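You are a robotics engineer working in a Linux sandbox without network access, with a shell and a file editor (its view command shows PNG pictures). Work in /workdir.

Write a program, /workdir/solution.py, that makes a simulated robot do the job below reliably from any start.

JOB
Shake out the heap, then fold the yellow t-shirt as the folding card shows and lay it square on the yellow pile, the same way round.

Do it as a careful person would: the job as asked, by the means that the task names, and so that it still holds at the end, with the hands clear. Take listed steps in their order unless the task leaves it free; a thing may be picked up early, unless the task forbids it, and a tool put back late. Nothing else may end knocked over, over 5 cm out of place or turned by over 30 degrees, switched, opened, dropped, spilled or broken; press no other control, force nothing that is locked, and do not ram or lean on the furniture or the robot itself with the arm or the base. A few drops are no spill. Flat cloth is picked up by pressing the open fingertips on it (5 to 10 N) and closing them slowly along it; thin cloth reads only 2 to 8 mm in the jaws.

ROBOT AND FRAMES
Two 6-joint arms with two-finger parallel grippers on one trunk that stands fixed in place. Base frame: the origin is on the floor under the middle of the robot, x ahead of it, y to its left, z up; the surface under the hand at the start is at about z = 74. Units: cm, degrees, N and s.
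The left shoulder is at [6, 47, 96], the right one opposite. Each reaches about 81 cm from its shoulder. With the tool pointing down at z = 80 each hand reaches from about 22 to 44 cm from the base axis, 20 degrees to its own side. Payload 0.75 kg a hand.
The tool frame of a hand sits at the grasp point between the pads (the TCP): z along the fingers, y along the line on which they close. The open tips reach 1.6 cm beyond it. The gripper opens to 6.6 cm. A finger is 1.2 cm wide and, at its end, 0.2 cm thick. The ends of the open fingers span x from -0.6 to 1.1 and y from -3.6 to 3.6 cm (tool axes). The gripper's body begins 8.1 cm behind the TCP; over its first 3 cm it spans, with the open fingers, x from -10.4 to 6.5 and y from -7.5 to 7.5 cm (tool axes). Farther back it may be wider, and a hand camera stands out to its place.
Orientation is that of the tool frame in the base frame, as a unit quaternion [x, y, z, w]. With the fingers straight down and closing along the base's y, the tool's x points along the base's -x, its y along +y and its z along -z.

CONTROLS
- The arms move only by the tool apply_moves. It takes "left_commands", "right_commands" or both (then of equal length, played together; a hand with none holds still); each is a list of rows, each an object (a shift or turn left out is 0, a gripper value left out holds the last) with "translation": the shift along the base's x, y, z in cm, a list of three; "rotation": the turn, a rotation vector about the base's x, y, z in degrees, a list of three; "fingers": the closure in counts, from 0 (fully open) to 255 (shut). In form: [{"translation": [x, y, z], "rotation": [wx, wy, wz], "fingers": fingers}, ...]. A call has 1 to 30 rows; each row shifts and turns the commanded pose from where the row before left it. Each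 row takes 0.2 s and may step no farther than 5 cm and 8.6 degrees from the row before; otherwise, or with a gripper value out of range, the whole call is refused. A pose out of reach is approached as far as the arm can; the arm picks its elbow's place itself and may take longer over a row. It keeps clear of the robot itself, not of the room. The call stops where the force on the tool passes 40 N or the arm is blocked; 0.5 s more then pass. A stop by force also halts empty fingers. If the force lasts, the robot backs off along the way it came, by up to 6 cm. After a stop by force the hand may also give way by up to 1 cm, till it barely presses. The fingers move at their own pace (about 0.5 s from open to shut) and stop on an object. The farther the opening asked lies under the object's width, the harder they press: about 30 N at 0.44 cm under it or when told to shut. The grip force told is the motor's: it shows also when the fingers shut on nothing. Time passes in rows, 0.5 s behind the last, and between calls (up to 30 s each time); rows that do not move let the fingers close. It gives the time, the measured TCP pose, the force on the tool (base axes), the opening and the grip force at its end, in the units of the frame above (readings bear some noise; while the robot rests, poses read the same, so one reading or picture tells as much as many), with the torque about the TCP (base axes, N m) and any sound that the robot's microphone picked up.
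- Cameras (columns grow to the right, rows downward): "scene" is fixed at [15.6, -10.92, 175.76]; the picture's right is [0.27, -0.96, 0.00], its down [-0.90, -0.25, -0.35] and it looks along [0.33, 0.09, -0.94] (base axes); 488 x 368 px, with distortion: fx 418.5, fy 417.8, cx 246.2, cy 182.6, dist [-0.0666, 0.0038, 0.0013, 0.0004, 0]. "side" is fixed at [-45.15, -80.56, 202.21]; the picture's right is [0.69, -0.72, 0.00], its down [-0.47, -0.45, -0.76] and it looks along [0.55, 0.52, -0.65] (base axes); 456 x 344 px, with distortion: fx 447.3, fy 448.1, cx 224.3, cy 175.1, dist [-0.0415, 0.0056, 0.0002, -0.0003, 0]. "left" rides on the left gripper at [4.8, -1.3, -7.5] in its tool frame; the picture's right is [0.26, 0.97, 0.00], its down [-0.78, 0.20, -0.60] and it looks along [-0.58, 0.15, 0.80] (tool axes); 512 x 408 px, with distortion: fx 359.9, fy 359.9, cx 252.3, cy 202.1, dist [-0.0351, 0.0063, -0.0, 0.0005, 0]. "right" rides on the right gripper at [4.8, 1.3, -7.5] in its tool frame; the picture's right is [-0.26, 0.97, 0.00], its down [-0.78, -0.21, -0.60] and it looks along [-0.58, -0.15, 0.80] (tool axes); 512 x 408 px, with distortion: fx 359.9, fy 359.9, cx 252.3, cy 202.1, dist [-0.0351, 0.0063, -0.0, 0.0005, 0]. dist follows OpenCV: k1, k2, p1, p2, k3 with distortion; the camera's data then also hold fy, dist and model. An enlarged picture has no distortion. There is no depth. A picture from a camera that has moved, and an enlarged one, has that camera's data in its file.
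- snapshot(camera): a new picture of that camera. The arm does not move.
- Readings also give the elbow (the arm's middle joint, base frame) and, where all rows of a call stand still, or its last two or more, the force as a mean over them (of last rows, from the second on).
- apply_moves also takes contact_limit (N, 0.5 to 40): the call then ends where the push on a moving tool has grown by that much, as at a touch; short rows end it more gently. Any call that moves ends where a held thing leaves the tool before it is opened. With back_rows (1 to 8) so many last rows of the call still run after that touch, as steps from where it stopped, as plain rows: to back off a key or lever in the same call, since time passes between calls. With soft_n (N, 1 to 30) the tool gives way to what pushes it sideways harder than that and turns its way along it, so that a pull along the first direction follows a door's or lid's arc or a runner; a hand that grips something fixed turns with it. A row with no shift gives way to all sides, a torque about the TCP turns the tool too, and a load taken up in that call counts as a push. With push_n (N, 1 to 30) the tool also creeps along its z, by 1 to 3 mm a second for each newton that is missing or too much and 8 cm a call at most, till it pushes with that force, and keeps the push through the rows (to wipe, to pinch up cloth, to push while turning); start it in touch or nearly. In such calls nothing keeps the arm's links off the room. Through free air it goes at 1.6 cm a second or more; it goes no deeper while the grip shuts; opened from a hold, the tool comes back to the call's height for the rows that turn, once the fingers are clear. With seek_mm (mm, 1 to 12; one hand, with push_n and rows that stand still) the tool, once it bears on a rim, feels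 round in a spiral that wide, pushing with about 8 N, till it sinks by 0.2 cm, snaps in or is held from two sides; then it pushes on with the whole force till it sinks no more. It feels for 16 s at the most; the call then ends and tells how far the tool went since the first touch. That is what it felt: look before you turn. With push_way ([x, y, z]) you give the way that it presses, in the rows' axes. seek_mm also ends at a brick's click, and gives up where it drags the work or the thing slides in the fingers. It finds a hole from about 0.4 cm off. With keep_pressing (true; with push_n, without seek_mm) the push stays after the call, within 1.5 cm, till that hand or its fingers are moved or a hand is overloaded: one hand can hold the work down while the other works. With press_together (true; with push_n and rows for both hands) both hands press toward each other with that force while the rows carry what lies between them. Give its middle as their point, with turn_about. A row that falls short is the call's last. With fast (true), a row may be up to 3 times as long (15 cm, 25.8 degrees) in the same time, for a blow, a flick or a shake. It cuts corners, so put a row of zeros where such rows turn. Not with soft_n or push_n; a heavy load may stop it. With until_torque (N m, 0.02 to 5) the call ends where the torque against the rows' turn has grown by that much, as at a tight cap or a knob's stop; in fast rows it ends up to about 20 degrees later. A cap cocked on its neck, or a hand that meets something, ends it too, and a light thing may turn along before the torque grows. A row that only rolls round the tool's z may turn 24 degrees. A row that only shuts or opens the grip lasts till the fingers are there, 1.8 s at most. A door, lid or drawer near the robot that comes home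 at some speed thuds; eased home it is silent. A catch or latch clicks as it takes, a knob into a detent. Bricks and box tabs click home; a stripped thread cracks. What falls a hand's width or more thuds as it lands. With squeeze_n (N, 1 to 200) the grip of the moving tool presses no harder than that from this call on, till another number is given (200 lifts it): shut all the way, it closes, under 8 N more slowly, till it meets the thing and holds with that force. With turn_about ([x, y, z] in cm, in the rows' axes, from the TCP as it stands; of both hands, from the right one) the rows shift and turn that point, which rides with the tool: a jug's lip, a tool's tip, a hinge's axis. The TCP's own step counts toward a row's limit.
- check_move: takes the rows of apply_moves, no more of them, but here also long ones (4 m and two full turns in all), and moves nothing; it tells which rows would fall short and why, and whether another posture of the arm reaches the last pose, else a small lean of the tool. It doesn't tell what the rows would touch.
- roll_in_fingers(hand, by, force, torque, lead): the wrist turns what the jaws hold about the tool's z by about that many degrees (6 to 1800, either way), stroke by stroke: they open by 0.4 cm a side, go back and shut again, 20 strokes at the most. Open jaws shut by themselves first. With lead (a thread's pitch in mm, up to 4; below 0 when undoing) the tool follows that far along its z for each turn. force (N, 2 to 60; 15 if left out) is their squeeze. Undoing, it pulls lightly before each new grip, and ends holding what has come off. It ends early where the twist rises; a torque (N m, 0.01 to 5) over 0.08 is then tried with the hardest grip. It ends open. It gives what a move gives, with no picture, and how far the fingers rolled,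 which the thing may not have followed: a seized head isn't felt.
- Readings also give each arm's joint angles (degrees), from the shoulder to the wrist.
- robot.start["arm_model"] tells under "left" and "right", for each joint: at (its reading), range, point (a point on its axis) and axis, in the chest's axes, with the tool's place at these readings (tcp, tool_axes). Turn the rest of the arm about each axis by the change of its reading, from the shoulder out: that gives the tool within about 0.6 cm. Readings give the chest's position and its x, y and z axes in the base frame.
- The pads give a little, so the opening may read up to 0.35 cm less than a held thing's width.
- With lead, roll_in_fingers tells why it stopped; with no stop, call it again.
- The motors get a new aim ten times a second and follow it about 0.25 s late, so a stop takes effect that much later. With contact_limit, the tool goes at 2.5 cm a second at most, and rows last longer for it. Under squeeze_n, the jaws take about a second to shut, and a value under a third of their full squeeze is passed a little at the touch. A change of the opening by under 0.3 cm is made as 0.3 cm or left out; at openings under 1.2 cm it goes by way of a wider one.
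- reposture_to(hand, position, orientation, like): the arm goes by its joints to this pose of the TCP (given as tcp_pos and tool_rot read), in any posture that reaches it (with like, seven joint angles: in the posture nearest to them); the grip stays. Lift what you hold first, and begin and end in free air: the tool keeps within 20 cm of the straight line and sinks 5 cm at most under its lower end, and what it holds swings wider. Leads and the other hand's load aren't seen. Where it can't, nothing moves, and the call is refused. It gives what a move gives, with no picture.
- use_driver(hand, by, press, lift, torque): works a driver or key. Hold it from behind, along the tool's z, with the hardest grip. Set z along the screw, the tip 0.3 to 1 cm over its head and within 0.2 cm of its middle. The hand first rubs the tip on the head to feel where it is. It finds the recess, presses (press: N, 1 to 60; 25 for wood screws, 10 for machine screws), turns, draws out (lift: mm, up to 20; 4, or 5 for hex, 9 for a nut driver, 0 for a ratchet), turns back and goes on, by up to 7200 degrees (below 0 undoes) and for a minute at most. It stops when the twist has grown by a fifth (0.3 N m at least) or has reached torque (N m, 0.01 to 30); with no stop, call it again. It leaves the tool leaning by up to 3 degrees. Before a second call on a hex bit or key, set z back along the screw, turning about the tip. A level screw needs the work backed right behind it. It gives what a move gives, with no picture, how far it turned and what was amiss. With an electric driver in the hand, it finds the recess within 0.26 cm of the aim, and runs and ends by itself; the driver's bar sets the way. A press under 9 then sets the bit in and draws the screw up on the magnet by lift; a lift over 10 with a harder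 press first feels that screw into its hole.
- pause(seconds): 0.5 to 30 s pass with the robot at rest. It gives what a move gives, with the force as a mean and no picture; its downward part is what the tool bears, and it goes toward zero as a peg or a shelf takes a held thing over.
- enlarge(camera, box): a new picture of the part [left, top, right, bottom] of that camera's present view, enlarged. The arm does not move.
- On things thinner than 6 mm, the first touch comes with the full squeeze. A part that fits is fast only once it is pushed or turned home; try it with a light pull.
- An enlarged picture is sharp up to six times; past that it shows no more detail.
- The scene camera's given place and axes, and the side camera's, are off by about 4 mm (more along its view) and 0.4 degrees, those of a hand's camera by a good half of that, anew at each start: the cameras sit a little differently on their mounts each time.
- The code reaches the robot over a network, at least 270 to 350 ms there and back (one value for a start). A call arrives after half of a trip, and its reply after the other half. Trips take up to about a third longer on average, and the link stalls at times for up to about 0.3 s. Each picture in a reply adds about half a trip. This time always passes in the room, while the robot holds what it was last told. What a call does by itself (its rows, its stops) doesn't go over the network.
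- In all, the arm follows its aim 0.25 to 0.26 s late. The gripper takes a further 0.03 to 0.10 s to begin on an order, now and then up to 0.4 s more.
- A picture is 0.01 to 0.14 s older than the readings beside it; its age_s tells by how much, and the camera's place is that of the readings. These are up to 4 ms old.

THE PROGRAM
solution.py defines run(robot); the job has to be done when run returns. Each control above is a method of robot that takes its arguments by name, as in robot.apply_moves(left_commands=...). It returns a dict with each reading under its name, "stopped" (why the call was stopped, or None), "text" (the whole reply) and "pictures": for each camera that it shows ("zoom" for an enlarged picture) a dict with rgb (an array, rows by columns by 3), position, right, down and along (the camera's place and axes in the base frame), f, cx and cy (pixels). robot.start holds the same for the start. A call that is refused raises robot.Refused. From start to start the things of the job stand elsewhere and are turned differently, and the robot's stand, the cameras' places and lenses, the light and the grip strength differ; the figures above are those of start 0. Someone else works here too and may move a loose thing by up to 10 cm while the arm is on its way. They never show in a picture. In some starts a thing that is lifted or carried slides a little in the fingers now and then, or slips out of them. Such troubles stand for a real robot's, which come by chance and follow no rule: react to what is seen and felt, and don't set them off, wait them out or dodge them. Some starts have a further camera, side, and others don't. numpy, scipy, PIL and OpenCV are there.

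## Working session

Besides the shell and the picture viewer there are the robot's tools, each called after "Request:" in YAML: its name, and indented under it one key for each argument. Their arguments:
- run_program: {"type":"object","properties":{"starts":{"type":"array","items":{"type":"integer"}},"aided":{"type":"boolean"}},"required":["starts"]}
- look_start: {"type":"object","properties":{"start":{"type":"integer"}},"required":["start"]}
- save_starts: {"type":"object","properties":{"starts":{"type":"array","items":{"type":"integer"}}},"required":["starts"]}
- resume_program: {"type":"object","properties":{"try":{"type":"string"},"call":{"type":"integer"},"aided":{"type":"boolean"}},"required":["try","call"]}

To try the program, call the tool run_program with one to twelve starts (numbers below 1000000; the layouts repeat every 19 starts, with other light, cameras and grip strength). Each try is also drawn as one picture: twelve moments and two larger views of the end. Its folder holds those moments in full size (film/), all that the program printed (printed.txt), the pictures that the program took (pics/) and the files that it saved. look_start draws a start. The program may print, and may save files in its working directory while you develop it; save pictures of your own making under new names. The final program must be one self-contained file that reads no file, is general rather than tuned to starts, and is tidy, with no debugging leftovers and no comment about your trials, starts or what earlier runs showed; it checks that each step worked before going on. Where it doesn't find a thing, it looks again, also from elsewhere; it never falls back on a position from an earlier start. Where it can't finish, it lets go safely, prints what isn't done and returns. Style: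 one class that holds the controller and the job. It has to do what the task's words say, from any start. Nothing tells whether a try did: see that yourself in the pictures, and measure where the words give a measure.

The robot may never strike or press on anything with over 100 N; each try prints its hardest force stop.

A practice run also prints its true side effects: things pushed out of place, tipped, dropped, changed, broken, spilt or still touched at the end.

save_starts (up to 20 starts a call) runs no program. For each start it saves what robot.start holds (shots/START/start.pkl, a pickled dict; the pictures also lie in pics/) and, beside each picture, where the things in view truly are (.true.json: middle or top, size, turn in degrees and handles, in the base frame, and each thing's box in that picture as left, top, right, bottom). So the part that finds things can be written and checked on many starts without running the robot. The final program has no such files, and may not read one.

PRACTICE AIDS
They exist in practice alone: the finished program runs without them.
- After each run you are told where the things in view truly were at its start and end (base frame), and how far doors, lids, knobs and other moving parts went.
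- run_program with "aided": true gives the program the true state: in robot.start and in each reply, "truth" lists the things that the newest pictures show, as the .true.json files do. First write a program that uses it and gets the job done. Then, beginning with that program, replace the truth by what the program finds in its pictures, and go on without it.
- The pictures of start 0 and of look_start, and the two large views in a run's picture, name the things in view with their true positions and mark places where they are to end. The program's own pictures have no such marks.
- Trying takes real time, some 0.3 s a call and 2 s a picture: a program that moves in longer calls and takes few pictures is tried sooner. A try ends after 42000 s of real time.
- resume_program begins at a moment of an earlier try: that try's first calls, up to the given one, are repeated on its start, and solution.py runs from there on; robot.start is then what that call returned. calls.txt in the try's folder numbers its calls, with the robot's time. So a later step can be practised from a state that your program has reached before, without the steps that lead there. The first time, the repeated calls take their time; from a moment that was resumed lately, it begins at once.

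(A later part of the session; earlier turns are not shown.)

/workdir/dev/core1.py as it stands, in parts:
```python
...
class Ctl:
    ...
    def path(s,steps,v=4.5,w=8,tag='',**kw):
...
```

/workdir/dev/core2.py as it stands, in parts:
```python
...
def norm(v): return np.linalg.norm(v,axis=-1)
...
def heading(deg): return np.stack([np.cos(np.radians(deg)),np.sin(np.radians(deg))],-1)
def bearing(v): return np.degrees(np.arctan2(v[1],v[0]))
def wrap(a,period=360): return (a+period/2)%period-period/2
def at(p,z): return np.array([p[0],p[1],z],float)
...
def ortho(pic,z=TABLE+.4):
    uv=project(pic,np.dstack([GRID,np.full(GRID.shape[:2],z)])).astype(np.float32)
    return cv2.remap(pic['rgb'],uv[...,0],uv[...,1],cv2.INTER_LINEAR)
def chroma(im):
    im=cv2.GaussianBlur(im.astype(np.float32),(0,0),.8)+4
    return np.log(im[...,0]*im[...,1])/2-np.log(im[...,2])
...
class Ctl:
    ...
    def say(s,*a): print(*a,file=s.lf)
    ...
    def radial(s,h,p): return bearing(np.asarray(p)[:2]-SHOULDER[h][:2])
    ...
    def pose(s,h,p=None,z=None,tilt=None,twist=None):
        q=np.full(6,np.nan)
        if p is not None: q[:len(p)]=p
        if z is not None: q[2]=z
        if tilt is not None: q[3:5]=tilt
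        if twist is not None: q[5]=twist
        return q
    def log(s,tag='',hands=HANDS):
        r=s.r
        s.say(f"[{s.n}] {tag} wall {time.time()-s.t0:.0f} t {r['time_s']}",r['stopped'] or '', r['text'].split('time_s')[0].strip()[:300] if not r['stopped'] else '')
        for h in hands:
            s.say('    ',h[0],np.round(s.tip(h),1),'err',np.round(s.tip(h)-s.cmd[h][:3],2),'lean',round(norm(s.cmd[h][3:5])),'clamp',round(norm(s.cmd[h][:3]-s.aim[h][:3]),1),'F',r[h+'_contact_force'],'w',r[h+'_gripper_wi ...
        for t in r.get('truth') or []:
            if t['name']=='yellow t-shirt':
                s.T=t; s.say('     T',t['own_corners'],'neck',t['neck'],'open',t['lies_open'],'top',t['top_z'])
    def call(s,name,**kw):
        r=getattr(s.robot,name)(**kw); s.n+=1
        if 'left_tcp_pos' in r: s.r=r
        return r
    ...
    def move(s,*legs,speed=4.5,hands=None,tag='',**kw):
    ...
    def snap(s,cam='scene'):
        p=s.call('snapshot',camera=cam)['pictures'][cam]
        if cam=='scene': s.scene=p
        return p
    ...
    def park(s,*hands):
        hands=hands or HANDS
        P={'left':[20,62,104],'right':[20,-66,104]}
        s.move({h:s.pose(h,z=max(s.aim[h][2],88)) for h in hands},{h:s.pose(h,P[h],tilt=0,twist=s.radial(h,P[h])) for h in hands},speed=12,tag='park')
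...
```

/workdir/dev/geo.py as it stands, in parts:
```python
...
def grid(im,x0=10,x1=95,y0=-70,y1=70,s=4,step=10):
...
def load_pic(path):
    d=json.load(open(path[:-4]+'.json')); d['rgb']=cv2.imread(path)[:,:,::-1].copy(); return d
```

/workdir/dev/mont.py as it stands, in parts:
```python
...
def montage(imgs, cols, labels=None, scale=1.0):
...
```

View /workdir/tmp/a.png

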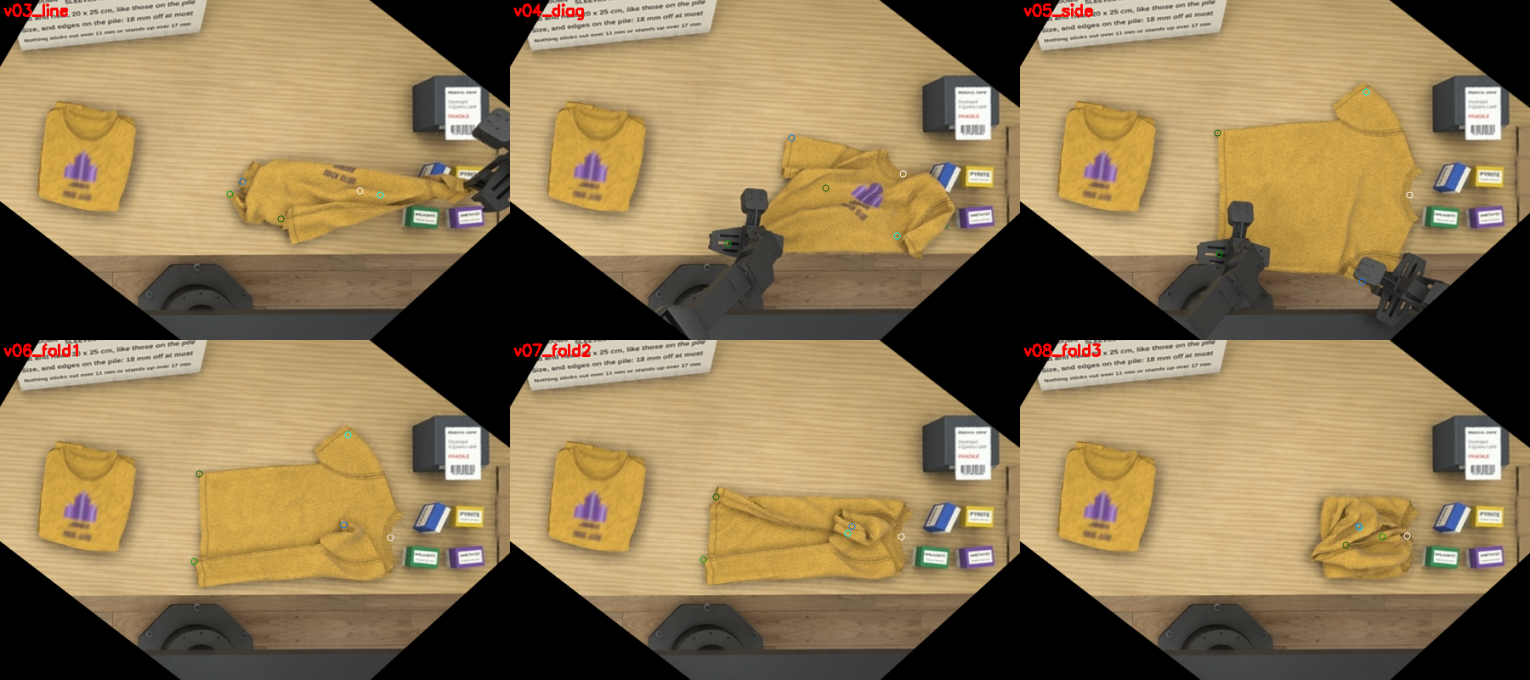

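```bash
cd /workdir; python3 - <<'E'
import re,glob
for s in [0,1,3,4,5,26,9,11,12,14,16,17]:
    L=open(f'runs/008_start{s}/log.txt').read().split('\n'); out=[]; pt=pw=0
    for i,l in enumerate(L):
        m=re.match(r'\[(\d+)\] (\w+) wall (\d+) t ([\d.]+)',l)
        if not m: continue
        if m[2].startswith('pinch'):
            ws=[]
            for k in (1,2):
                mm=re.match(r'\s+([lr]) .*lean (\d+).*F \[.*, ([-\d.]+)\] w ([\d.]+) ([\d.]+)',L[i+k])
                if mm: ws.append(f'{mm[1]}{mm[4]}/{float(mm[5]):.0f}N/F{float(mm[3]):.0f}')
            out.append(f"m{m[2][-1]} {float(m[4])-pt:.1f}s {'+'.join(ws)}")
        pt=float(m[4])
    print(s,' | '.join(out))
E
sed -n '/hemfold/,$p' runs/008_start26/log.txt | cut -c1-150 | head -8; grep -B6 -A4 resync runs/008_start26/log.txt | cut -c1-220; grep -B4 -A1 resync runs/008_start3/log.txt runs/008_start5/log.txt| cut -c1-240
```

```text
0 m0 5.9s r0.0/23N/F6 | m0 9.3s r0.32/5N/F7 | m0 4.9s l0.3/30N/F6 | m0 3.3s r0.4/6N/F7
1 m1 6.7s r0.01/1N/F8 | m0 3.3s r0.18/0N/F7 | m1 6.9s l0.38/4N/F8 | m1 3.0s r0.32/31N/F6 | m1 2.1s l0.16/31N/F8 | m1 3.0s r0.32/31N/F7
3 m2 2.3s r0.0/26N/F8 | m0 4.9s r0.0/22N/F7 | m0 3.2s r1.09/0N/F4 | m2 3.7s r0.24/33N/F7 | m2 3.4s l0.17/32N/F4
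4 m0 5.0s r0.48/34N/F9 | m0 9.0s l0.18/33N/F8 | m0 8.9s r0.39/13N/F6
5 m1 2.0s r0.36/32N/F6 | m1 6.7s l0.48/3N/F7 | m1 3.2s r0.2/21N/F8 | m1 2.6s l0.28/32N/F7 | m1 6.6s r0.56/4N/F6
26 m2 8.1s l0.46/33N/F8 | m2 8.3s r0.62/15N/F8 | m2 8.5s r0.23/16N/F1 | m2 3.8s l0.23/33N/F4 | m2 7.7s r0.37/14N/F4 | m2 1.8s l0.18/33N/F7+r0.0/26N/F5 | m0 3.6s r0.18/33N/F7 | m2 1.9s r0.0/26N/F5 | m0 3.7s r0.0/26N/F8 | m0 3.9s r0.18/33N/F6 | m2 2.0s r0.0/26N/F9 | m0 2.8s r0.0/23N/F6 | m0 2.8s r0.0/18N/F8
9 m0 3.2s r0.19/33N/F7 | m0 8.0s l0.29/9N/F8 | m0 3.2s r0.34/4N/F6
11 m1 3.0s r0.51/23N/F7 | m1 6.6s l0.34/4N/F7 | m1 2.7s r0.31/21N/F6
12 m2 2.8s l0.38/33N/F10 | m2 2.3s r0.38/9N/F7 | m2 4.5s l0.32/33N/F7 | m2 4.2s r0.0/26N/F7 | m0 4.8s r0.18/30N/F8
14 m0 3.2s r0.54/6N/F7 | m0 8.8s l0.39/5N/F6 | m0 4.6s r0.32/27N/F8
16 m1 2.1s l0.32/33N/F8 | m1 2.9s r0.19/32N/F7 | m1 6.7s l0.67/4N/F6 | m1 6.7s r0.37/9N/F8 | m1 2.1s l0.32/33N/F6
17 m2 2.2s r0.65/7N/F8 | m2 3.8s l0.22/33N/F6 | m2 7.9s r0.4/6N/F3
[79] hemfold wall 3658 t 197.0  
     r [ 43.9 -31.7  76.5] err [0.11 0.63 0.52] lean 20 clamp 0.0 F [1.3, 0.3, 0.5] w 0.18 32.8 q [ 12  28   0 113  32  39 -40]
     T [[44.0, -25.8, 78.7], [41.8, -17.0, 79.3], [45.7, -20.3, 76.9], [46.1, -19.8, 74.5]] neck [44.0, -31.1, 74.2] open 0.23 top 80.4
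[80] release wall 3680 t 199.0  
     r [ 43.1 -31.8  83.3] err [-0.64  0.47 -0.75] lean 20 clamp 0.0 F [-0.6, 0.1, -1.3] w 2.99 0.1 q [ 12  18   0 111  26  50 -32]
     T [[43.7, -25.3, 78.7], [41.7, -16.6, 79.2], [45.9, -19.9, 76.9], [46.1, -19.7, 74.5]] neck [44.0, -31.1, 74.2] open 0.23 top 80.3
[81] park wall 3681 t 201.1  
     r [ 20.2 -65.  103.7] err [ 0.25  0.96 -0.3 ] lean 0 clamp 0.0 F [-0.2, 0.5, -0.6] w 2.99 0.1 q [-51 -24   0 115   0  90   2]
[27] over wall 1309 t 67.2  
     r [ 48.6 -33.1  77.9] err [ 0.24 -0.03  2.11] lean 0 clamp 0.0 F [-2.6, -1.3, 19.2] w 3.45 0.1 q [ 17  32   0  96   2  51 -29]
     T [[49.2, -32.9, 77.7], [43.4, -33.4, 78.8], [50.3, -34.3, 77.2], [45.6, -6.9, 74.1]] neck [45.1, -33.6, 74.1] open 0.22 top 82.1
[28] press wall 1373 t 68.7 stopped in row 2 (right hand): the force on the tool passed its limit at 55 N (the readings are from after the stop); the commanded pose is now the measured one 
     r [ 49.3 -33.   74.5] err [ 1.18 -0.    2.61] lean 0 clamp 0.0 F [0.8, -0.2, 4.8] w 3.29 0.0 q [ 17  37   0  96   2  45 -29]
     T [[49.5, -33.1, 74.2], [44.4, -33.7, 77.5], [50.9, -34.2, 74.1], [45.4, -7.0, 74.1]] neck [44.9, -33.9, 74.1] open 0.21 top 81.6
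!! resync right
[29] pinch2 wall 1681 t 77.2  
     r [ 49.4 -32.9  74.6] err [0.08 0.15 0.08] lean 3 clamp 0.0 F [1.1, -0.2, 0.7] w 0.23 15.6 q [ 17  37   0  96   2  45 -29]
     T [[48.8, -32.4, 74.2], [44.4, -33.6, 77.8], [49.9, -33.3, 74.2], [45.4, -7.0, 74.1]] neck [44.8, -33.8, 74.1] open 0.21 top 81.5
[30] lift wall 1770 t 79.8  
runs/008_start3/log.txt-     T [[47.4, -14.5, 74.1], [42.6, -9.4, 74.1], [46.7, 7.1, 74.4], [48.8, -6.3, 74.1]] neck [48.5, -5.0, 76.9] open 0.18 top 82.3
runs/008_start3/log.txt-[19] pinch0 wall 735 t 36.0 stopped in row 8 (right hand): the held thing left the tool; the commanded pose is now the measured one 
runs/008_start3/log.txt-     r [45.8 -1.2 75. ] err [-0.04  0.17  0.32] lean 13 clamp 0.0 F [-1.0, 1.0, 4.2] w 1.09 0.1 q [ 53  60   0  50 -12  61  58]
runs/008_start3/log.txt-     T [[47.4, -14.6, 74.1], [42.6, -9.4, 74.1], [46.3, 7.6, 74.2], [48.8, -6.4, 74.1]] neck [48.9, -4.1, 76.4] open 0.19 top 81.9
runs/008_start3/log.txt:!! resync right
runs/008_start3/log.txt-[20] lift wall 800 t 38.8  
--
runs/008_start5/log.txt-[38] raise wall 1967 t 91.3  
runs/008_start5/log.txt-     l [ 45.    4.9 122. ] err [-0.97 -3.09 -2.03] lean 50 clamp 0.0 F [2.0, -9.1, 0.3] w 0.28 32.2 q [47 17  0 47  1 68 24]
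runs/008_start5/log.txt-     r [ 46.6 -40.5 123.1] err [ 0.56  2.46 -0.9 ] lean 23 clamp 0.0 F [0.8, 7.1, 0.4] w 0.2 21.4 q [  8   5   0  48   2 104  34]
runs/008_start5/log.txt-     T [[44.5, 5.0, 121.1], [50.5, -22.6, 113.2], [45.8, -42.4, 107.4], [48.0, -10.0, 90.3]] neck [48.7, -32.0, 94.8] open 0.15 top 123.8
runs/008_start5/log.txt:!! resync left
runs/008_start5/log.txt-[39] shake wall 2038 t 94.5  
--
runs/008_start5/log.txt-[60] sidelay wall 3116 t 145.7  
runs/008_start5/log.txt-     l [28.4  8.9 77.6] err [0.93 2.42 2.43] lean 0 clamp 0.0 F [-0.4, -4.4, 0.1] w 0.28 32.0 q [ 61  31   0 100  -4  47  41]
runs/008_start5/log.txt-     r [ 23.5 -27.1  77.2] err [0.51 0.51 0.77] lean 0 clamp 0.0 F [2.2, 4.7, 0.1] w 0.32 32.5 q [ 48  10   0 140   3  30 -36]
runs/008_start5/log.txt-     T [[27.6, 9.2, 77.4], [48.0, 14.0, 74.2], [65.1, -10.3, 74.9], [24.6, -25.5, 76.7]] neck [45.7, -28.8, 74.2] open 0.74 top 79.2
runs/008_start5/log.txt:!! resync left
runs/008_start5/log.txt-  look side 61 [[22.5, -29.1, 77.2], [51.5, -28.4, 74.2], [47.9, 14.1, 75.2], [26.0, 9.5, 76.7]]
```

```bash
cd /workdir; ls runs/008_start26/pics | grep png | paste -sd' '; python3 - <<'E'
import cv2,sys
sys.path.insert(0,'dev'); from geo import *; from mont import montage
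ims=[]
for n in ('053','058','068','082'):
    import glob
    f=glob.glob(f'runs/008_start26/pics/{n}_zoom.png')
    if f: ims.append(grid(ortho(load_pic(f[0]),74.4,20,75,-40,22,s=10),20,75,-40,22,10)[:,:,::-1])
cv2.imwrite('tmp/a.png',montage(ims,2))
E
```

```text
000_left.png 000_right.png 000_scene.png 000_side.png 002_scene.png 003_zoom.png 004_zoom.png 006_zoom.png 010_zoom.png 021_zoom.png 032_zoom.png 045_zoom.png 053_side.png 058_zoom.png 066_side.png 067_scene.png 071_zoom.png 072_side.png 077_zoom.png 089_zoom.png 090_side.png 106_zoom.png 107_side.png
```

View /workdir/tmp/a.png

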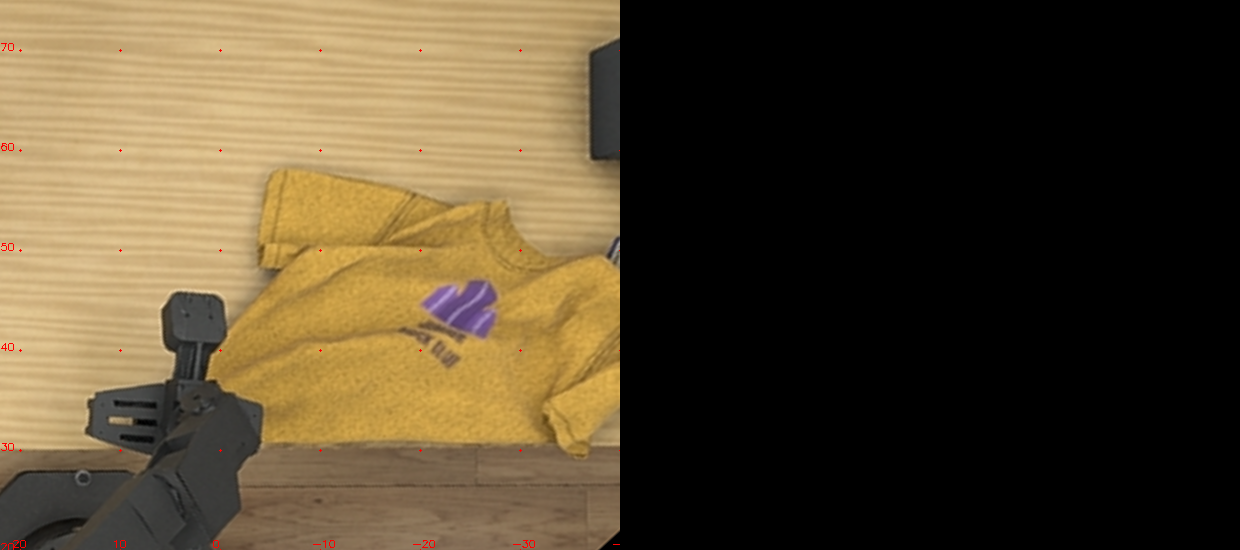

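```bash
cd /workdir; python3 - <<'E'
import cv2,sys
sys.path.insert(0,'dev'); from geo import *; from mont import montage
ims=[]
for n in ('071','077','089','106'):
    ims.append(grid(ortho(load_pic(f'runs/008_start26/pics/{n}_zoom.png'),74.4,20,75,-40,22,s=10),20,75,-40,22,10)[:,:,::-1])
cv2.imwrite('tmp/a.png',montage(ims,2))
ims=[]
for s in (0,11,14,17,9,1):
    import glob
    f=sorted(glob.glob(f'runs/008_start{s}/pics/*_side.png'))[-2]; ims.append(cv2.imread(f))
cv2.imwrite('tmp/b.png',montage(ims,3))
E
```

```text
(no output)
```

View /workdir/tmp/a.png

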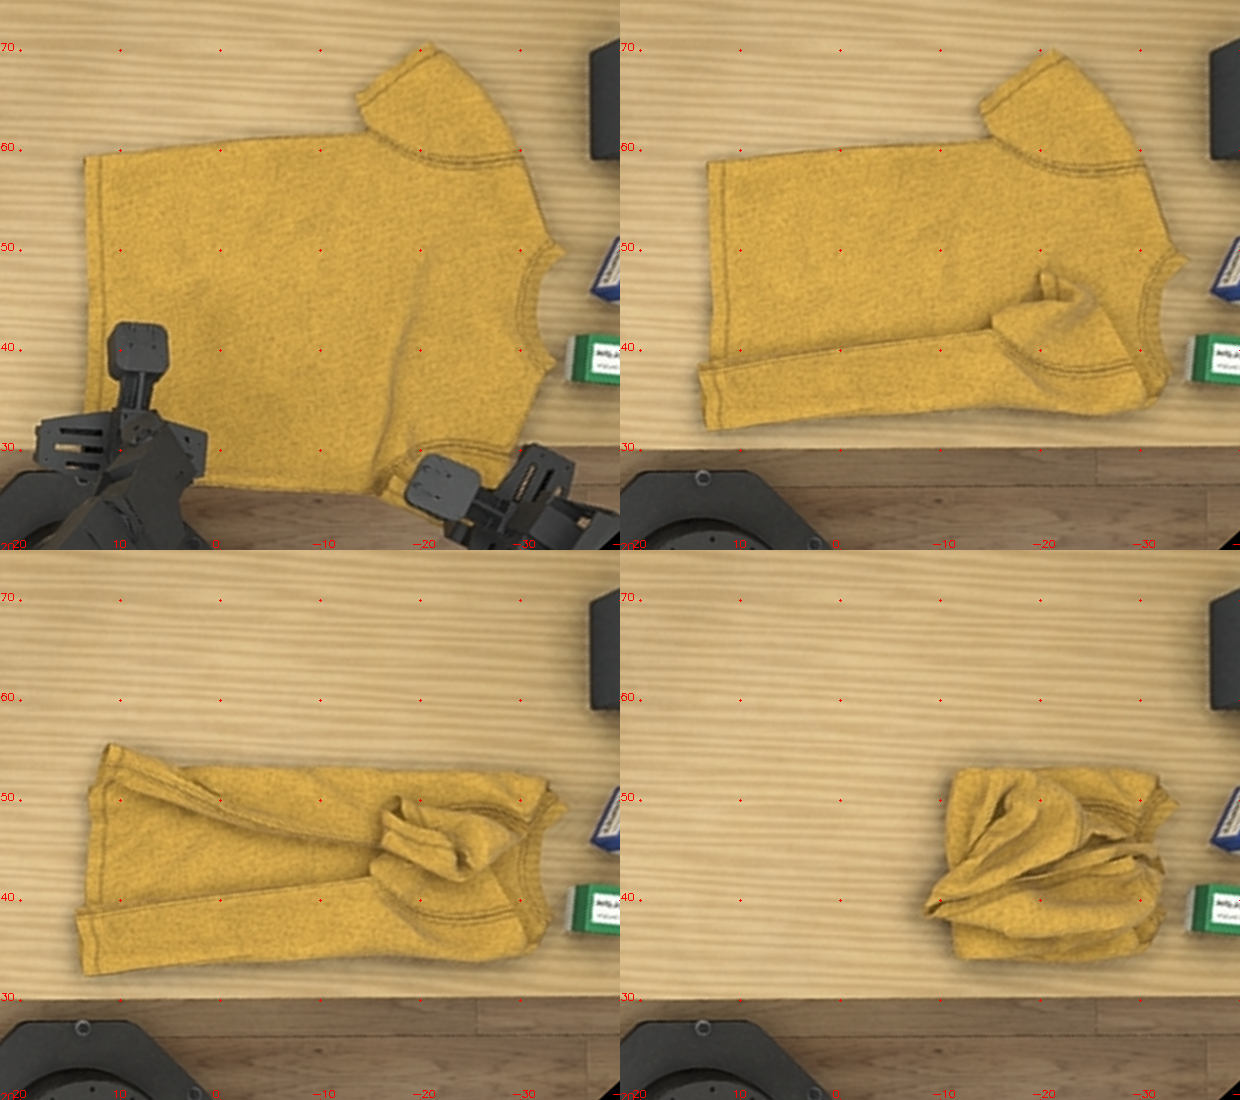

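View /workdir/tmp/b.png

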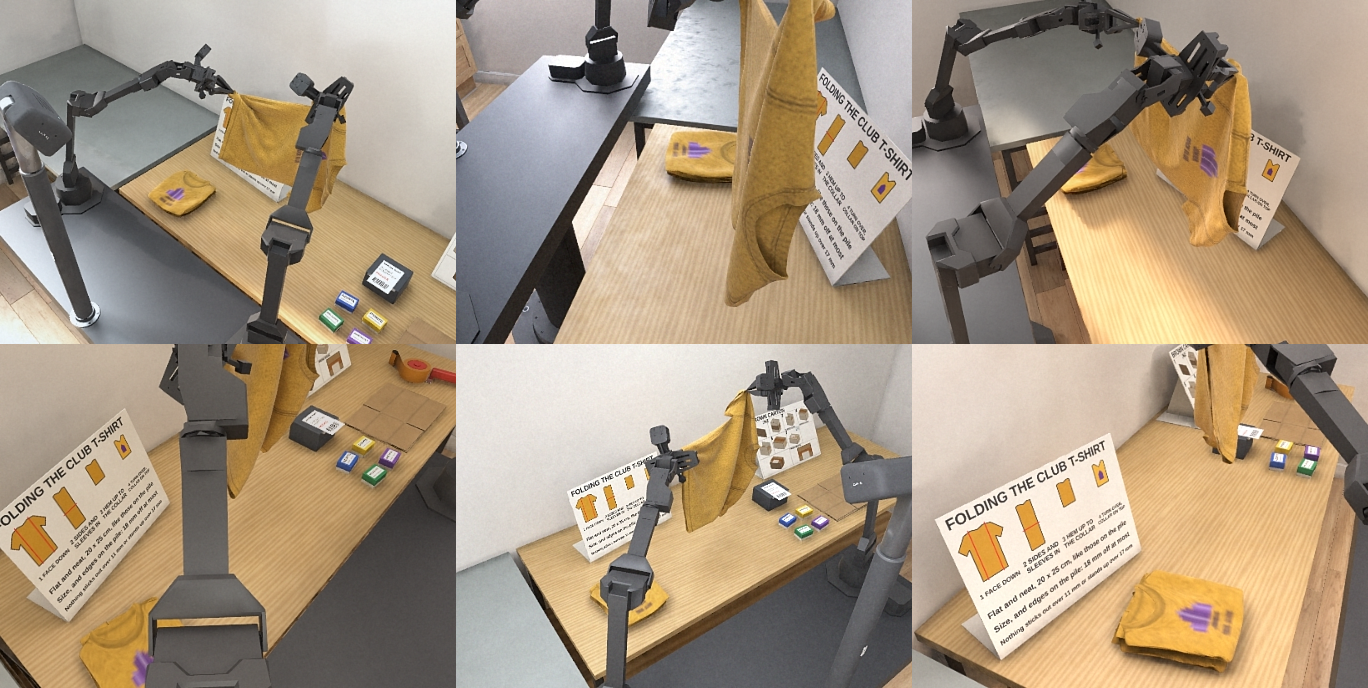

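```bash
cd /workdir && cat > dev/e6.py <<'E'
def run(robot):
    s=Ctl(robot); s.park(); s.snap()
    def piles(tag):
        P=[t for t in s.r['truth'] if t['name']=='folded yellow t-shirt']
        s.say('  P',tag,[(t['centre'],t['yaw'],t['tilt']) for t in P]); return P[0]
    s.call('pause',seconds=.5)
    pl=[t for t in robot.start['truth'] if t['name']=='folded yellow t-shirt'][0]
    pc=np.array(pl['centre'][:2]); r=heading(pl['yaw']); home=pc.copy()
    for sign,d in((1,11),(-1,11)):
        u=r*sign; p=pc-u*14.5; tw=s.radial('left',p); tw+=wrap(bearing(u)-tw,180)
        s.move({'left':s.pose('left',at(p,90),tilt=0,twist=tw),'open':6.6,'speed':10},{},{'left':s.pose('left',z=74.8),'speed':3.5},tag='down')
        for k in range(3):
            ok=s.move({'left':s.pose('left',pc-u*(11.3-d*k/2))},speed=1.2,tag='push'); s.snap(); s.call('pause',seconds=.5); pl=piles('push')
            if not ok or norm(s.r['left_contact_force'])>25: break
        s.move({'left':s.pose('left',s.aim['left'][:2]-u*2.5)},{'left':s.pose('left',z=90)},tag='up')
        pc=np.array(pl['centre'][:2]); r=heading(pl['yaw'])
    s.park(); s.snap(); s.call('pause',seconds=.5); piles('end')
E
cat dev/core2.py dev/e6.py > solution.py; python3 dev/mock.py 5 && echo ok
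```

```text
ok
```

Request:
run_program:
  starts: [5,17]
  aided: true

```text
start 5: the program ran to its end; ended at 40 s after 28 calls; force stops 0; side effects: none; picture: runs/009_start5/film.png
truly, at the start (base frame, cm): yellow t-shirt middle [41.0, 1.0, 77.5], its own corners (two of the hem, then the upper outer ends) [[45.1, -4.0, 74.1], [39.1, -0.5, 74.1], [38.9, 11.5, 74.1], [44.0, 4.5, 74.1]], the middle of its top edge [42.6, 3.2, 81.6], 17% lying open; folded yellow t-shirt middle [46.2, 42.4, 77.1], turned -90.0 degrees; folded yellow t-shirt middle [47.1, 42.8, 75.0], turned -92.0 degrees; folding card middle [79.0, 29.4, 88.5], turned -98.0 degrees; malachite box middle [33.5, -42.6, 75.7], turned -96.0 degrees; azurite box middle [42.7, -42.6, 75.7], turned -83.0 degrees
truly, at the end (base frame, cm): yellow t-shirt middle [41.0, 1.0, 77.5], its own corners (two of the hem, then the upper outer ends) [[45.1, -4.0, 74.1], [39.1, -0.5, 74.1], [38.9, 11.5, 74.1], [44.0, 4.5, 74.1]], the middle of its top edge [42.6, 3.2, 81.6], 17% lying open; brown carton left bottom flap middle [35.0, -68.5, 74.8], turned to 0.0 degrees (shut 90.0, open 0.0); brown carton front bottom flap middle [34.6, -72.0, 74.2], turned to 0.0 degrees (shut 90.0, open 0.0); amethyst box middle [33.5, -52.8, 75.7], turned -85.0 degrees; brown carton left wall middle [43.0, -68.5, 74.8], turned to 2.0 degrees (shut 90.0, open 0.0); brown carton back bottom flap middle [34.6, -86.0, 75.1], turned to 0.0 degrees (shut 90.0, open 0.0); brown carton middle [43.0, -72.0, 74.2], turned -90.0 degrees; pyrite box middle [42.7, -52.8, 75.7], turned -93.0 degrees; malachite box middle [33.5, -42.6, 75.7], turned -96.0 degrees; brown carton back wall middle [43.0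, -86.0, 75.1], turned to 178.0 degrees (shut 90.0, open 0.0); folded yellow t-shirt middle [46.5, 42.5, 77.1], turned -94.0 degrees; brown carton left top flap middle [51.0, -68.5, 74.8], turned to 0.0 degrees (shut 90.0, open 0.0); azurite box middle [42.7, -42.6, 75.7], turned -83.0 degrees
truly, parts that move: brown carton left bottom flap turns from 90 (shut) to 0 (open) degrees: 0 at the start, 0 to 0 on the way, 0 at the end; brown carton front bottom flap turns from 90 (shut) to 0 (open) degrees: 0 at the start, 0 to 0 on the way, 0 at the end; brown carton left wall turns from 90 (shut) to 0 (open) degrees: 2 at the start, 2 to 2 on the way, 2 at the end; brown carton back bottom flap turns from 90 (shut) to 0 (open) degrees: 0 at the start, 0 to 0 on the way, 0 at the end; brown carton back wall turns from 90 (shut) to 0 (open) degrees: 178 at the start, 178 to 178 on the way, 178 at the end; brown carton left top flap turns from 90 (shut) to 0 (open) degrees: 0 at the start, 0 to 0 on the way, 0 at the end

start 17: the program ran to its end; ended at 40 s after 28 calls; force stops 0; side effects: none; picture: runs/009_start17/film.png
truly, at the start (base frame, cm): yellow t-shirt middle [39.3, -3.4, 77.5], its own corners (two of the hem, then the upper outer ends) [[41.0, -9.7, 74.1], [36.9, -4.1, 74.1], [41.8, 6.9, 74.1], [43.5, -1.5, 74.1]], the middle of its top edge [41.7, -2.1, 81.6], 17% lying open; folded yellow t-shirt middle [38.4, 34.9, 77.1], turned -100.0 degrees; folded yellow t-shirt middle [39.4, 34.5, 75.0], turned -103.0 degrees; folding card middle [69.3, 21.8, 88.5], turned -77.0 degrees; malachite box middle [28.5, -47.6, 75.7], turned -96.0 degrees; azurite box middle [37.7, -47.6, 75.7], turned -83.0 degrees
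truly, at the end (base frame, cm): yellow t-shirt middle [39.3, -3.4, 77.5], its own corners (two of the hem, then the upper outer ends) [[41.0, -9.7, 74.1], [36.9, -4.1, 74.1], [41.8, 6.9, 74.1], [43.5, -1.5, 74.1]], the middle of its top edge [41.7, -2.1, 81.6], 17% lying open; amethyst box middle [28.5, -57.8, 75.7], turned -85.0 degrees; brown carton left bottom flap middle [30.0, -73.5, 74.8], turned to 0.0 degrees (shut 90.0, open 0.0); brown carton front bottom flap middle [29.6, -77.0, 74.2], turned to 0.0 degrees (shut 90.0, open 0.0); pyrite box middle [37.7, -57.8, 75.7], turned -93.0 degrees; malachite box middle [28.5, -47.6, 75.7], turned -96.0 degrees; brown carton left wall middle [38.0, -73.5, 74.8], turned to 2.0 degrees (shut 90.0, open 0.0); brown carton middle [38.0, -77.0, 74.2], turned -90.0 degrees; azurite box middle [37.7, -47.6, 75.7], turned -83.0 degrees; brown carton back bottom flap middle [29.6, -91.0, 75.1], turned to 0.0 degrees (shut 90.0, open 0.0); brown carton left top flap middle [46.0, -73.5, 74.8], turned to 0.0 degrees (shut 90.0, open 0.0); folded yellow t-shirt middle [38.3, 35.3, 77.1], turned -95.0 degrees; brown carton front top flap middle [46.4, -77.0, 74.2], turned to 0.0 degrees (shut 90.0, open 0.0); brown carton back wall middle [38.0, -91.0, 75.1], turned to 178.0 degrees (shut 90.0, open 0.0)
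truly, parts that move: brown carton left bottom flap turns from 90 (shut) to 0 (open) degrees: 0 at the start, 0 to 0 on the way, 0 at the end; brown carton front bottom flap turns from 90 (shut) to 0 (open) degrees: 0 at the start, 0 to 0 on the way, 0 at the end; brown carton left wall turns from 90 (shut) to 0 (open) degrees: 2 at the start, 2 to 2 on the way, 2 at the end; brown carton back bottom flap turns from 90 (shut) to 0 (open) degrees: 0 at the start, 0 to 0 on the way, 0 at the end; brown carton left top flap turns from 90 (shut) to 0 (open) degrees: 0 at the start, 0 to 0 on the way, 0 at the end; brown carton back wall turns from 90 (shut) to 0 (open) degrees: 178 at the start, 178 to 178 on the way, 178 at the end; brown carton front top flap turns from 90 (shut) to 0 (open) degrees: 0 at the start, 0 to 0 on the way, 0 at the end
```

```bash
cd /workdir; for s in 5 17; do grep -v "  T " runs/009_start$s/log.txt | cut -c1-190; done
```

```text
[1] park wall 2 t 2.2  
     l [ 20.   61.5 104. ] err [-0.   -0.45  0.04] lean 0 clamp 0.0 F [-1.4, -1.6, -1.4] w 6.6 0.0 q [-46 -30   0 119   0  91   0]
     r [ 19.9 -65.7 103.9] err [-0.08  0.33 -0.07] lean 0 clamp 0.0 F [-0.7, 1.1, -1.5] w 6.6 0.0 q [-54 -24   0 114   1  90  -1]
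[4] down wall 6 t 6.9  
     l [46.1 57.  75.6] err [-0.11  0.1   0.79] lean 0 clamp 0.0 F [0.4, 0.8, 0.2] w 6.6 0.1 q [-14  31   0 106  -1  44  78]
[5] push wall 7 t 8.3  
     l [45.9 54.1 74.9] err [-0.31  0.37  0.14] lean 0 clamp 0.0 F [1.0, 0.2, 0.8] w 6.6 0.0 q [ -9  31   0 107  -2  42  82]
  P push [([47.0, 42.5, 75.0], -93.0, 0), ([46.1, 42.0, 77.1], -90.0, 0)]
[8] push wall 14 t 11.9  
     l [45.8 48.6 74.6] err [-0.44  0.44 -0.16] lean 0 clamp 0.0 F [2.7, 1.9, 0.0] w 6.6 0.0 q [ -2  30   0 108  -2  42  90]
  P push [([46.3, 36.8, 75.0], -96.0, 0), ([45.3, 36.7, 77.1], -94.0, 0)]
[11] push wall 22 t 15.6  
     l [45.6 43.2 74.8] err [-0.62  0.54  0.02] lean 0 clamp 0.0 F [-1.7, 1.0, 1.2] w 6.6 0.0 q [  6  30   0 108  -2  42  98]
  P push [([46.1, 31.3, 75.0], -96.0, 0), ([45.1, 31.2, 77.1], -94.0, 0)]
[14] up wall 29 t 19.2  
     l [45.7 45.1 89.4] err [-0.55 -0.11 -0.65] lean 0 clamp 0.0 F [1.6, 0.0, -2.1] w 6.6 0.1 q [  4  14   0 101  -2  67  94]
[15] down wall 31 t 23.1  
     l [44.5 17.  75.4] err [-0.11  0.09  0.55] lean 0 clamp 0.0 F [0.0, -0.4, 1.0] w 6.6 0.0 q [ 38  42   0  83   1  55 -59]
[16] push wall 33 t 24.5  
     l [44.1 19.8 74.2] err [-0.86 -0.24 -0.64] lean 0 clamp 0.0 F [2.8, -2.9, -1.7] w 6.6 0.1 q [ 35  41   0  88   2  52 -62]
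  P push [([45.3, 31.7, 77.1], -95.0, 0), ([46.2, 31.3, 75.0], -96.0, 0)]
[19] push wall 41 t 28.1  
     l [44.8 25.3 74.4] err [-0.74 -0.27 -0.42] lean 0 clamp 0.0 F [2.7, -2.2, -1.6] w 6.6 0.1 q [ 29  38   0  95   2  49 -69]
  P push [([46.6, 36.2, 75.0], -95.0, 0), ([45.8, 37.1, 77.1], -94.0, 0)]
[22] push wall 49 t 31.8  
     l [45.4 30.7 74.5] err [-0.65 -0.32 -0.31] lean 0 clamp 0.0 F [3.0, -2.1, -1.7] w 6.6 0.0 q [ 22  35   0 100   2  47 -76]
  P push [([47.2, 41.5, 75.0], -95.0, 0), ([46.5, 42.5, 77.1], -94.0, 0)]
[25] up wall 54 t 35.4  
     l [45.3 28.6 89.2] err [-0.56  0.05 -0.83] lean 0 clamp 0.0 F [0.7, 0.6, -0.7] w 6.6 0.2 q [ 24  21   0  90   1  71 -72]
[26] park wall 56 t 37.9  
     l [ 20.   61.4 104.1] err [-0.03 -0.57  0.09] lean 0 clamp 0.0 F [-0.3, 0.1, -1.3] w 6.6 0.0 q [-46 -30   0 119   0  92   0]
     r [ 20.  -65.9 104.2] err [0.02 0.12 0.19] lean 0 clamp 0.0 F [-0.4, 0.1, 0.0] w 6.6 0.1 q [-54 -24   0 114   1  90  -1]
  P end [([46.5, 42.5, 77.1], -94.0, 0)]
[1] park wall 2 t 2.1  
     l [ 19.6  61.6 103.9] err [-0.36 -0.43 -0.11] lean 0 clamp 0.0 F [-0.5, -1.4, -1.2] w 6.59 0.1 q [-48 -30   0 119   1  91  -1]
     r [ 19.8 -65.5 104.3] err [-0.16  0.53  0.34] lean 0 clamp 0.0 F [-0.7, 1.0, -1.3] w 6.59 0.1 q [-54 -24   0 114   1  90   0]
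[4] down wall 5 t 6.5  
     l [40.8 49.1 75.2] err [-0.1  -0.07  0.42] lean 0 clamp 0.0 F [-0.5, -0.5, 0.5] w 6.59 0.2 q [ -3  23   0 122  -1  35  77]
[5] push wall 7 t 8.0  
     l [40.1 46.3 74.8] err [-0.29  0.25 -0.02] lean 0 clamp 0.0 F [2.7, 1.7, -0.6] w 6.59 0.0 q [  2  23   0 123  -1  34  83]
  P push [([39.4, 34.4, 75.0], -103.0, 0), ([38.4, 34.8, 77.1], -100.0, 0)]
[8] push wall 14 t 11.6  
     l [39.  41.  74.9] err [-0.38  0.42  0.05] lean 0 clamp 0.0 F [1.5, 0.5, -1.6] w 6.59 0.0 q [ 11  23   0 124  -1  34  92]
  P push [([38.7, 29.0, 75.0], -102.0, 0), ([37.7, 29.5, 77.1], -100.0, 0)]
[11] push wall 21 t 15.2  
     l [37.7 35.8 75. ] err [-0.71  0.62  0.18] lean 0 clamp 0.0 F [-1.3, 0.8, -0.2] w 6.59 0.0 q [ 20  23   0 123  -2  35 102]
  P push [([38.0, 23.7, 75.0], -102.0, 0), ([37.0, 24.2, 77.1], -100.0, 0)]
[14] up wall 27 t 18.8  
     l [38.3 37.8 89.4] err [-0.56  0.13 -0.56] lean 0 clamp 0.0 F [0.1, -0.3, -1.1] w 6.59 0.1 q [ 16   4   0 116  -1  62  97]
[15] down wall 31 t 22.7  
     l [35.   9.8 75.2] err [-0.01  0.31  0.42] lean 0 clamp 0.0 F [-0.4, -1.3, 0.7] w 6.59 0.0 q [ 52  40   0  88   1  53 -51]
[16] push wall 39 t 24.1  
     l [35.  12.9 74.1] err [-0.64  0.23 -0.67] lean 0 clamp 0.0 F [1.1, -2.5, -2.0] w 6.59 0.2 q [ 49  38   0  94   2  50 -54]
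  P push [([36.9, 24.6, 77.1], -99.0, 0), ([38.0, 23.7, 75.0], -102.0, 0)]
[19] push wall 45 t 27.7  
     l [36.1 18.  74.5] err [-0.69 -0.06 -0.31] lean 0 clamp 0.0 F [2.5, -2.4, -1.2] w 6.59 0.3 q [ 43  34   0 102   2  46 -60]
  P push [([38.4, 28.5, 75.0], -98.0, 0), ([37.3, 30.0, 77.1], -95.0, 0)]
[22] push wall 53 t 31.3  
     l [37.3 23.4 74.6] err [-0.66 -0.03 -0.19] lean 0 clamp 0.0 F [2.2, -2.1, -1.5] w 6.59 0.1 q [ 36  31   0 108   2  43 -67]
  P push [([39.3, 33.9, 75.0], -98.0, 0), ([38.3, 35.3, 77.1], -95.0, 0)]
[25] up wall 58 t 35.1  
     l [36.9 21.5 89.3] err [-0.52  0.49 -0.69] lean 0 clamp 0.0 F [0.5, -0.6, -1.4] w 6.59 0.0 q [ 39  16   0  99   1  68 -64]
[26] park wall 60 t 37.6  
     l [ 19.7  61.6 104.3] err [-0.28 -0.39  0.3 ] lean 0 clamp 0.0 F [-0.7, -0.6, -0.8] w 6.59 0.1 q [-48 -30   0 118   1  92  -1]
     r [ 19.9 -65.7 104.6] err [-0.07  0.28  0.62] lean 0 clamp 0.0 F [0.4, 0.4, -0.1] w 6.59 0.1 q [-54 -24   0 113   1  91  -1]
  P end [([38.3, 35.3, 77.1], -95.0, 0)]
```

```bash
cd /workdir; python3 - <<'E'
import cv2,sys,glob
sys.path.insert(0,'dev'); from geo import load_pic; from mont import montage
from core2 import *
ims=[]
for s in (4,14):
    for f in (f'runs/008_start{s}/pics/002_scene.png',sorted(glob.glob(f'runs/008_start{s}/pics/*_zoom.png'))[-1]):
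        im=ortho(load_pic(f)); c=chroma(im)
        ims+=[im[:,:,::-1],cv2.applyColorMap(np.clip(c*200,0,255).astype(np.uint8),cv2.COLORMAP_TURBO)]
ims=[ims[i] for i in (0,2,4,6,1,3,5,7)]
cv2.imwrite('tmp/a.png',montage(ims,4,scale=.7))
E
```

```text
(no output)
```

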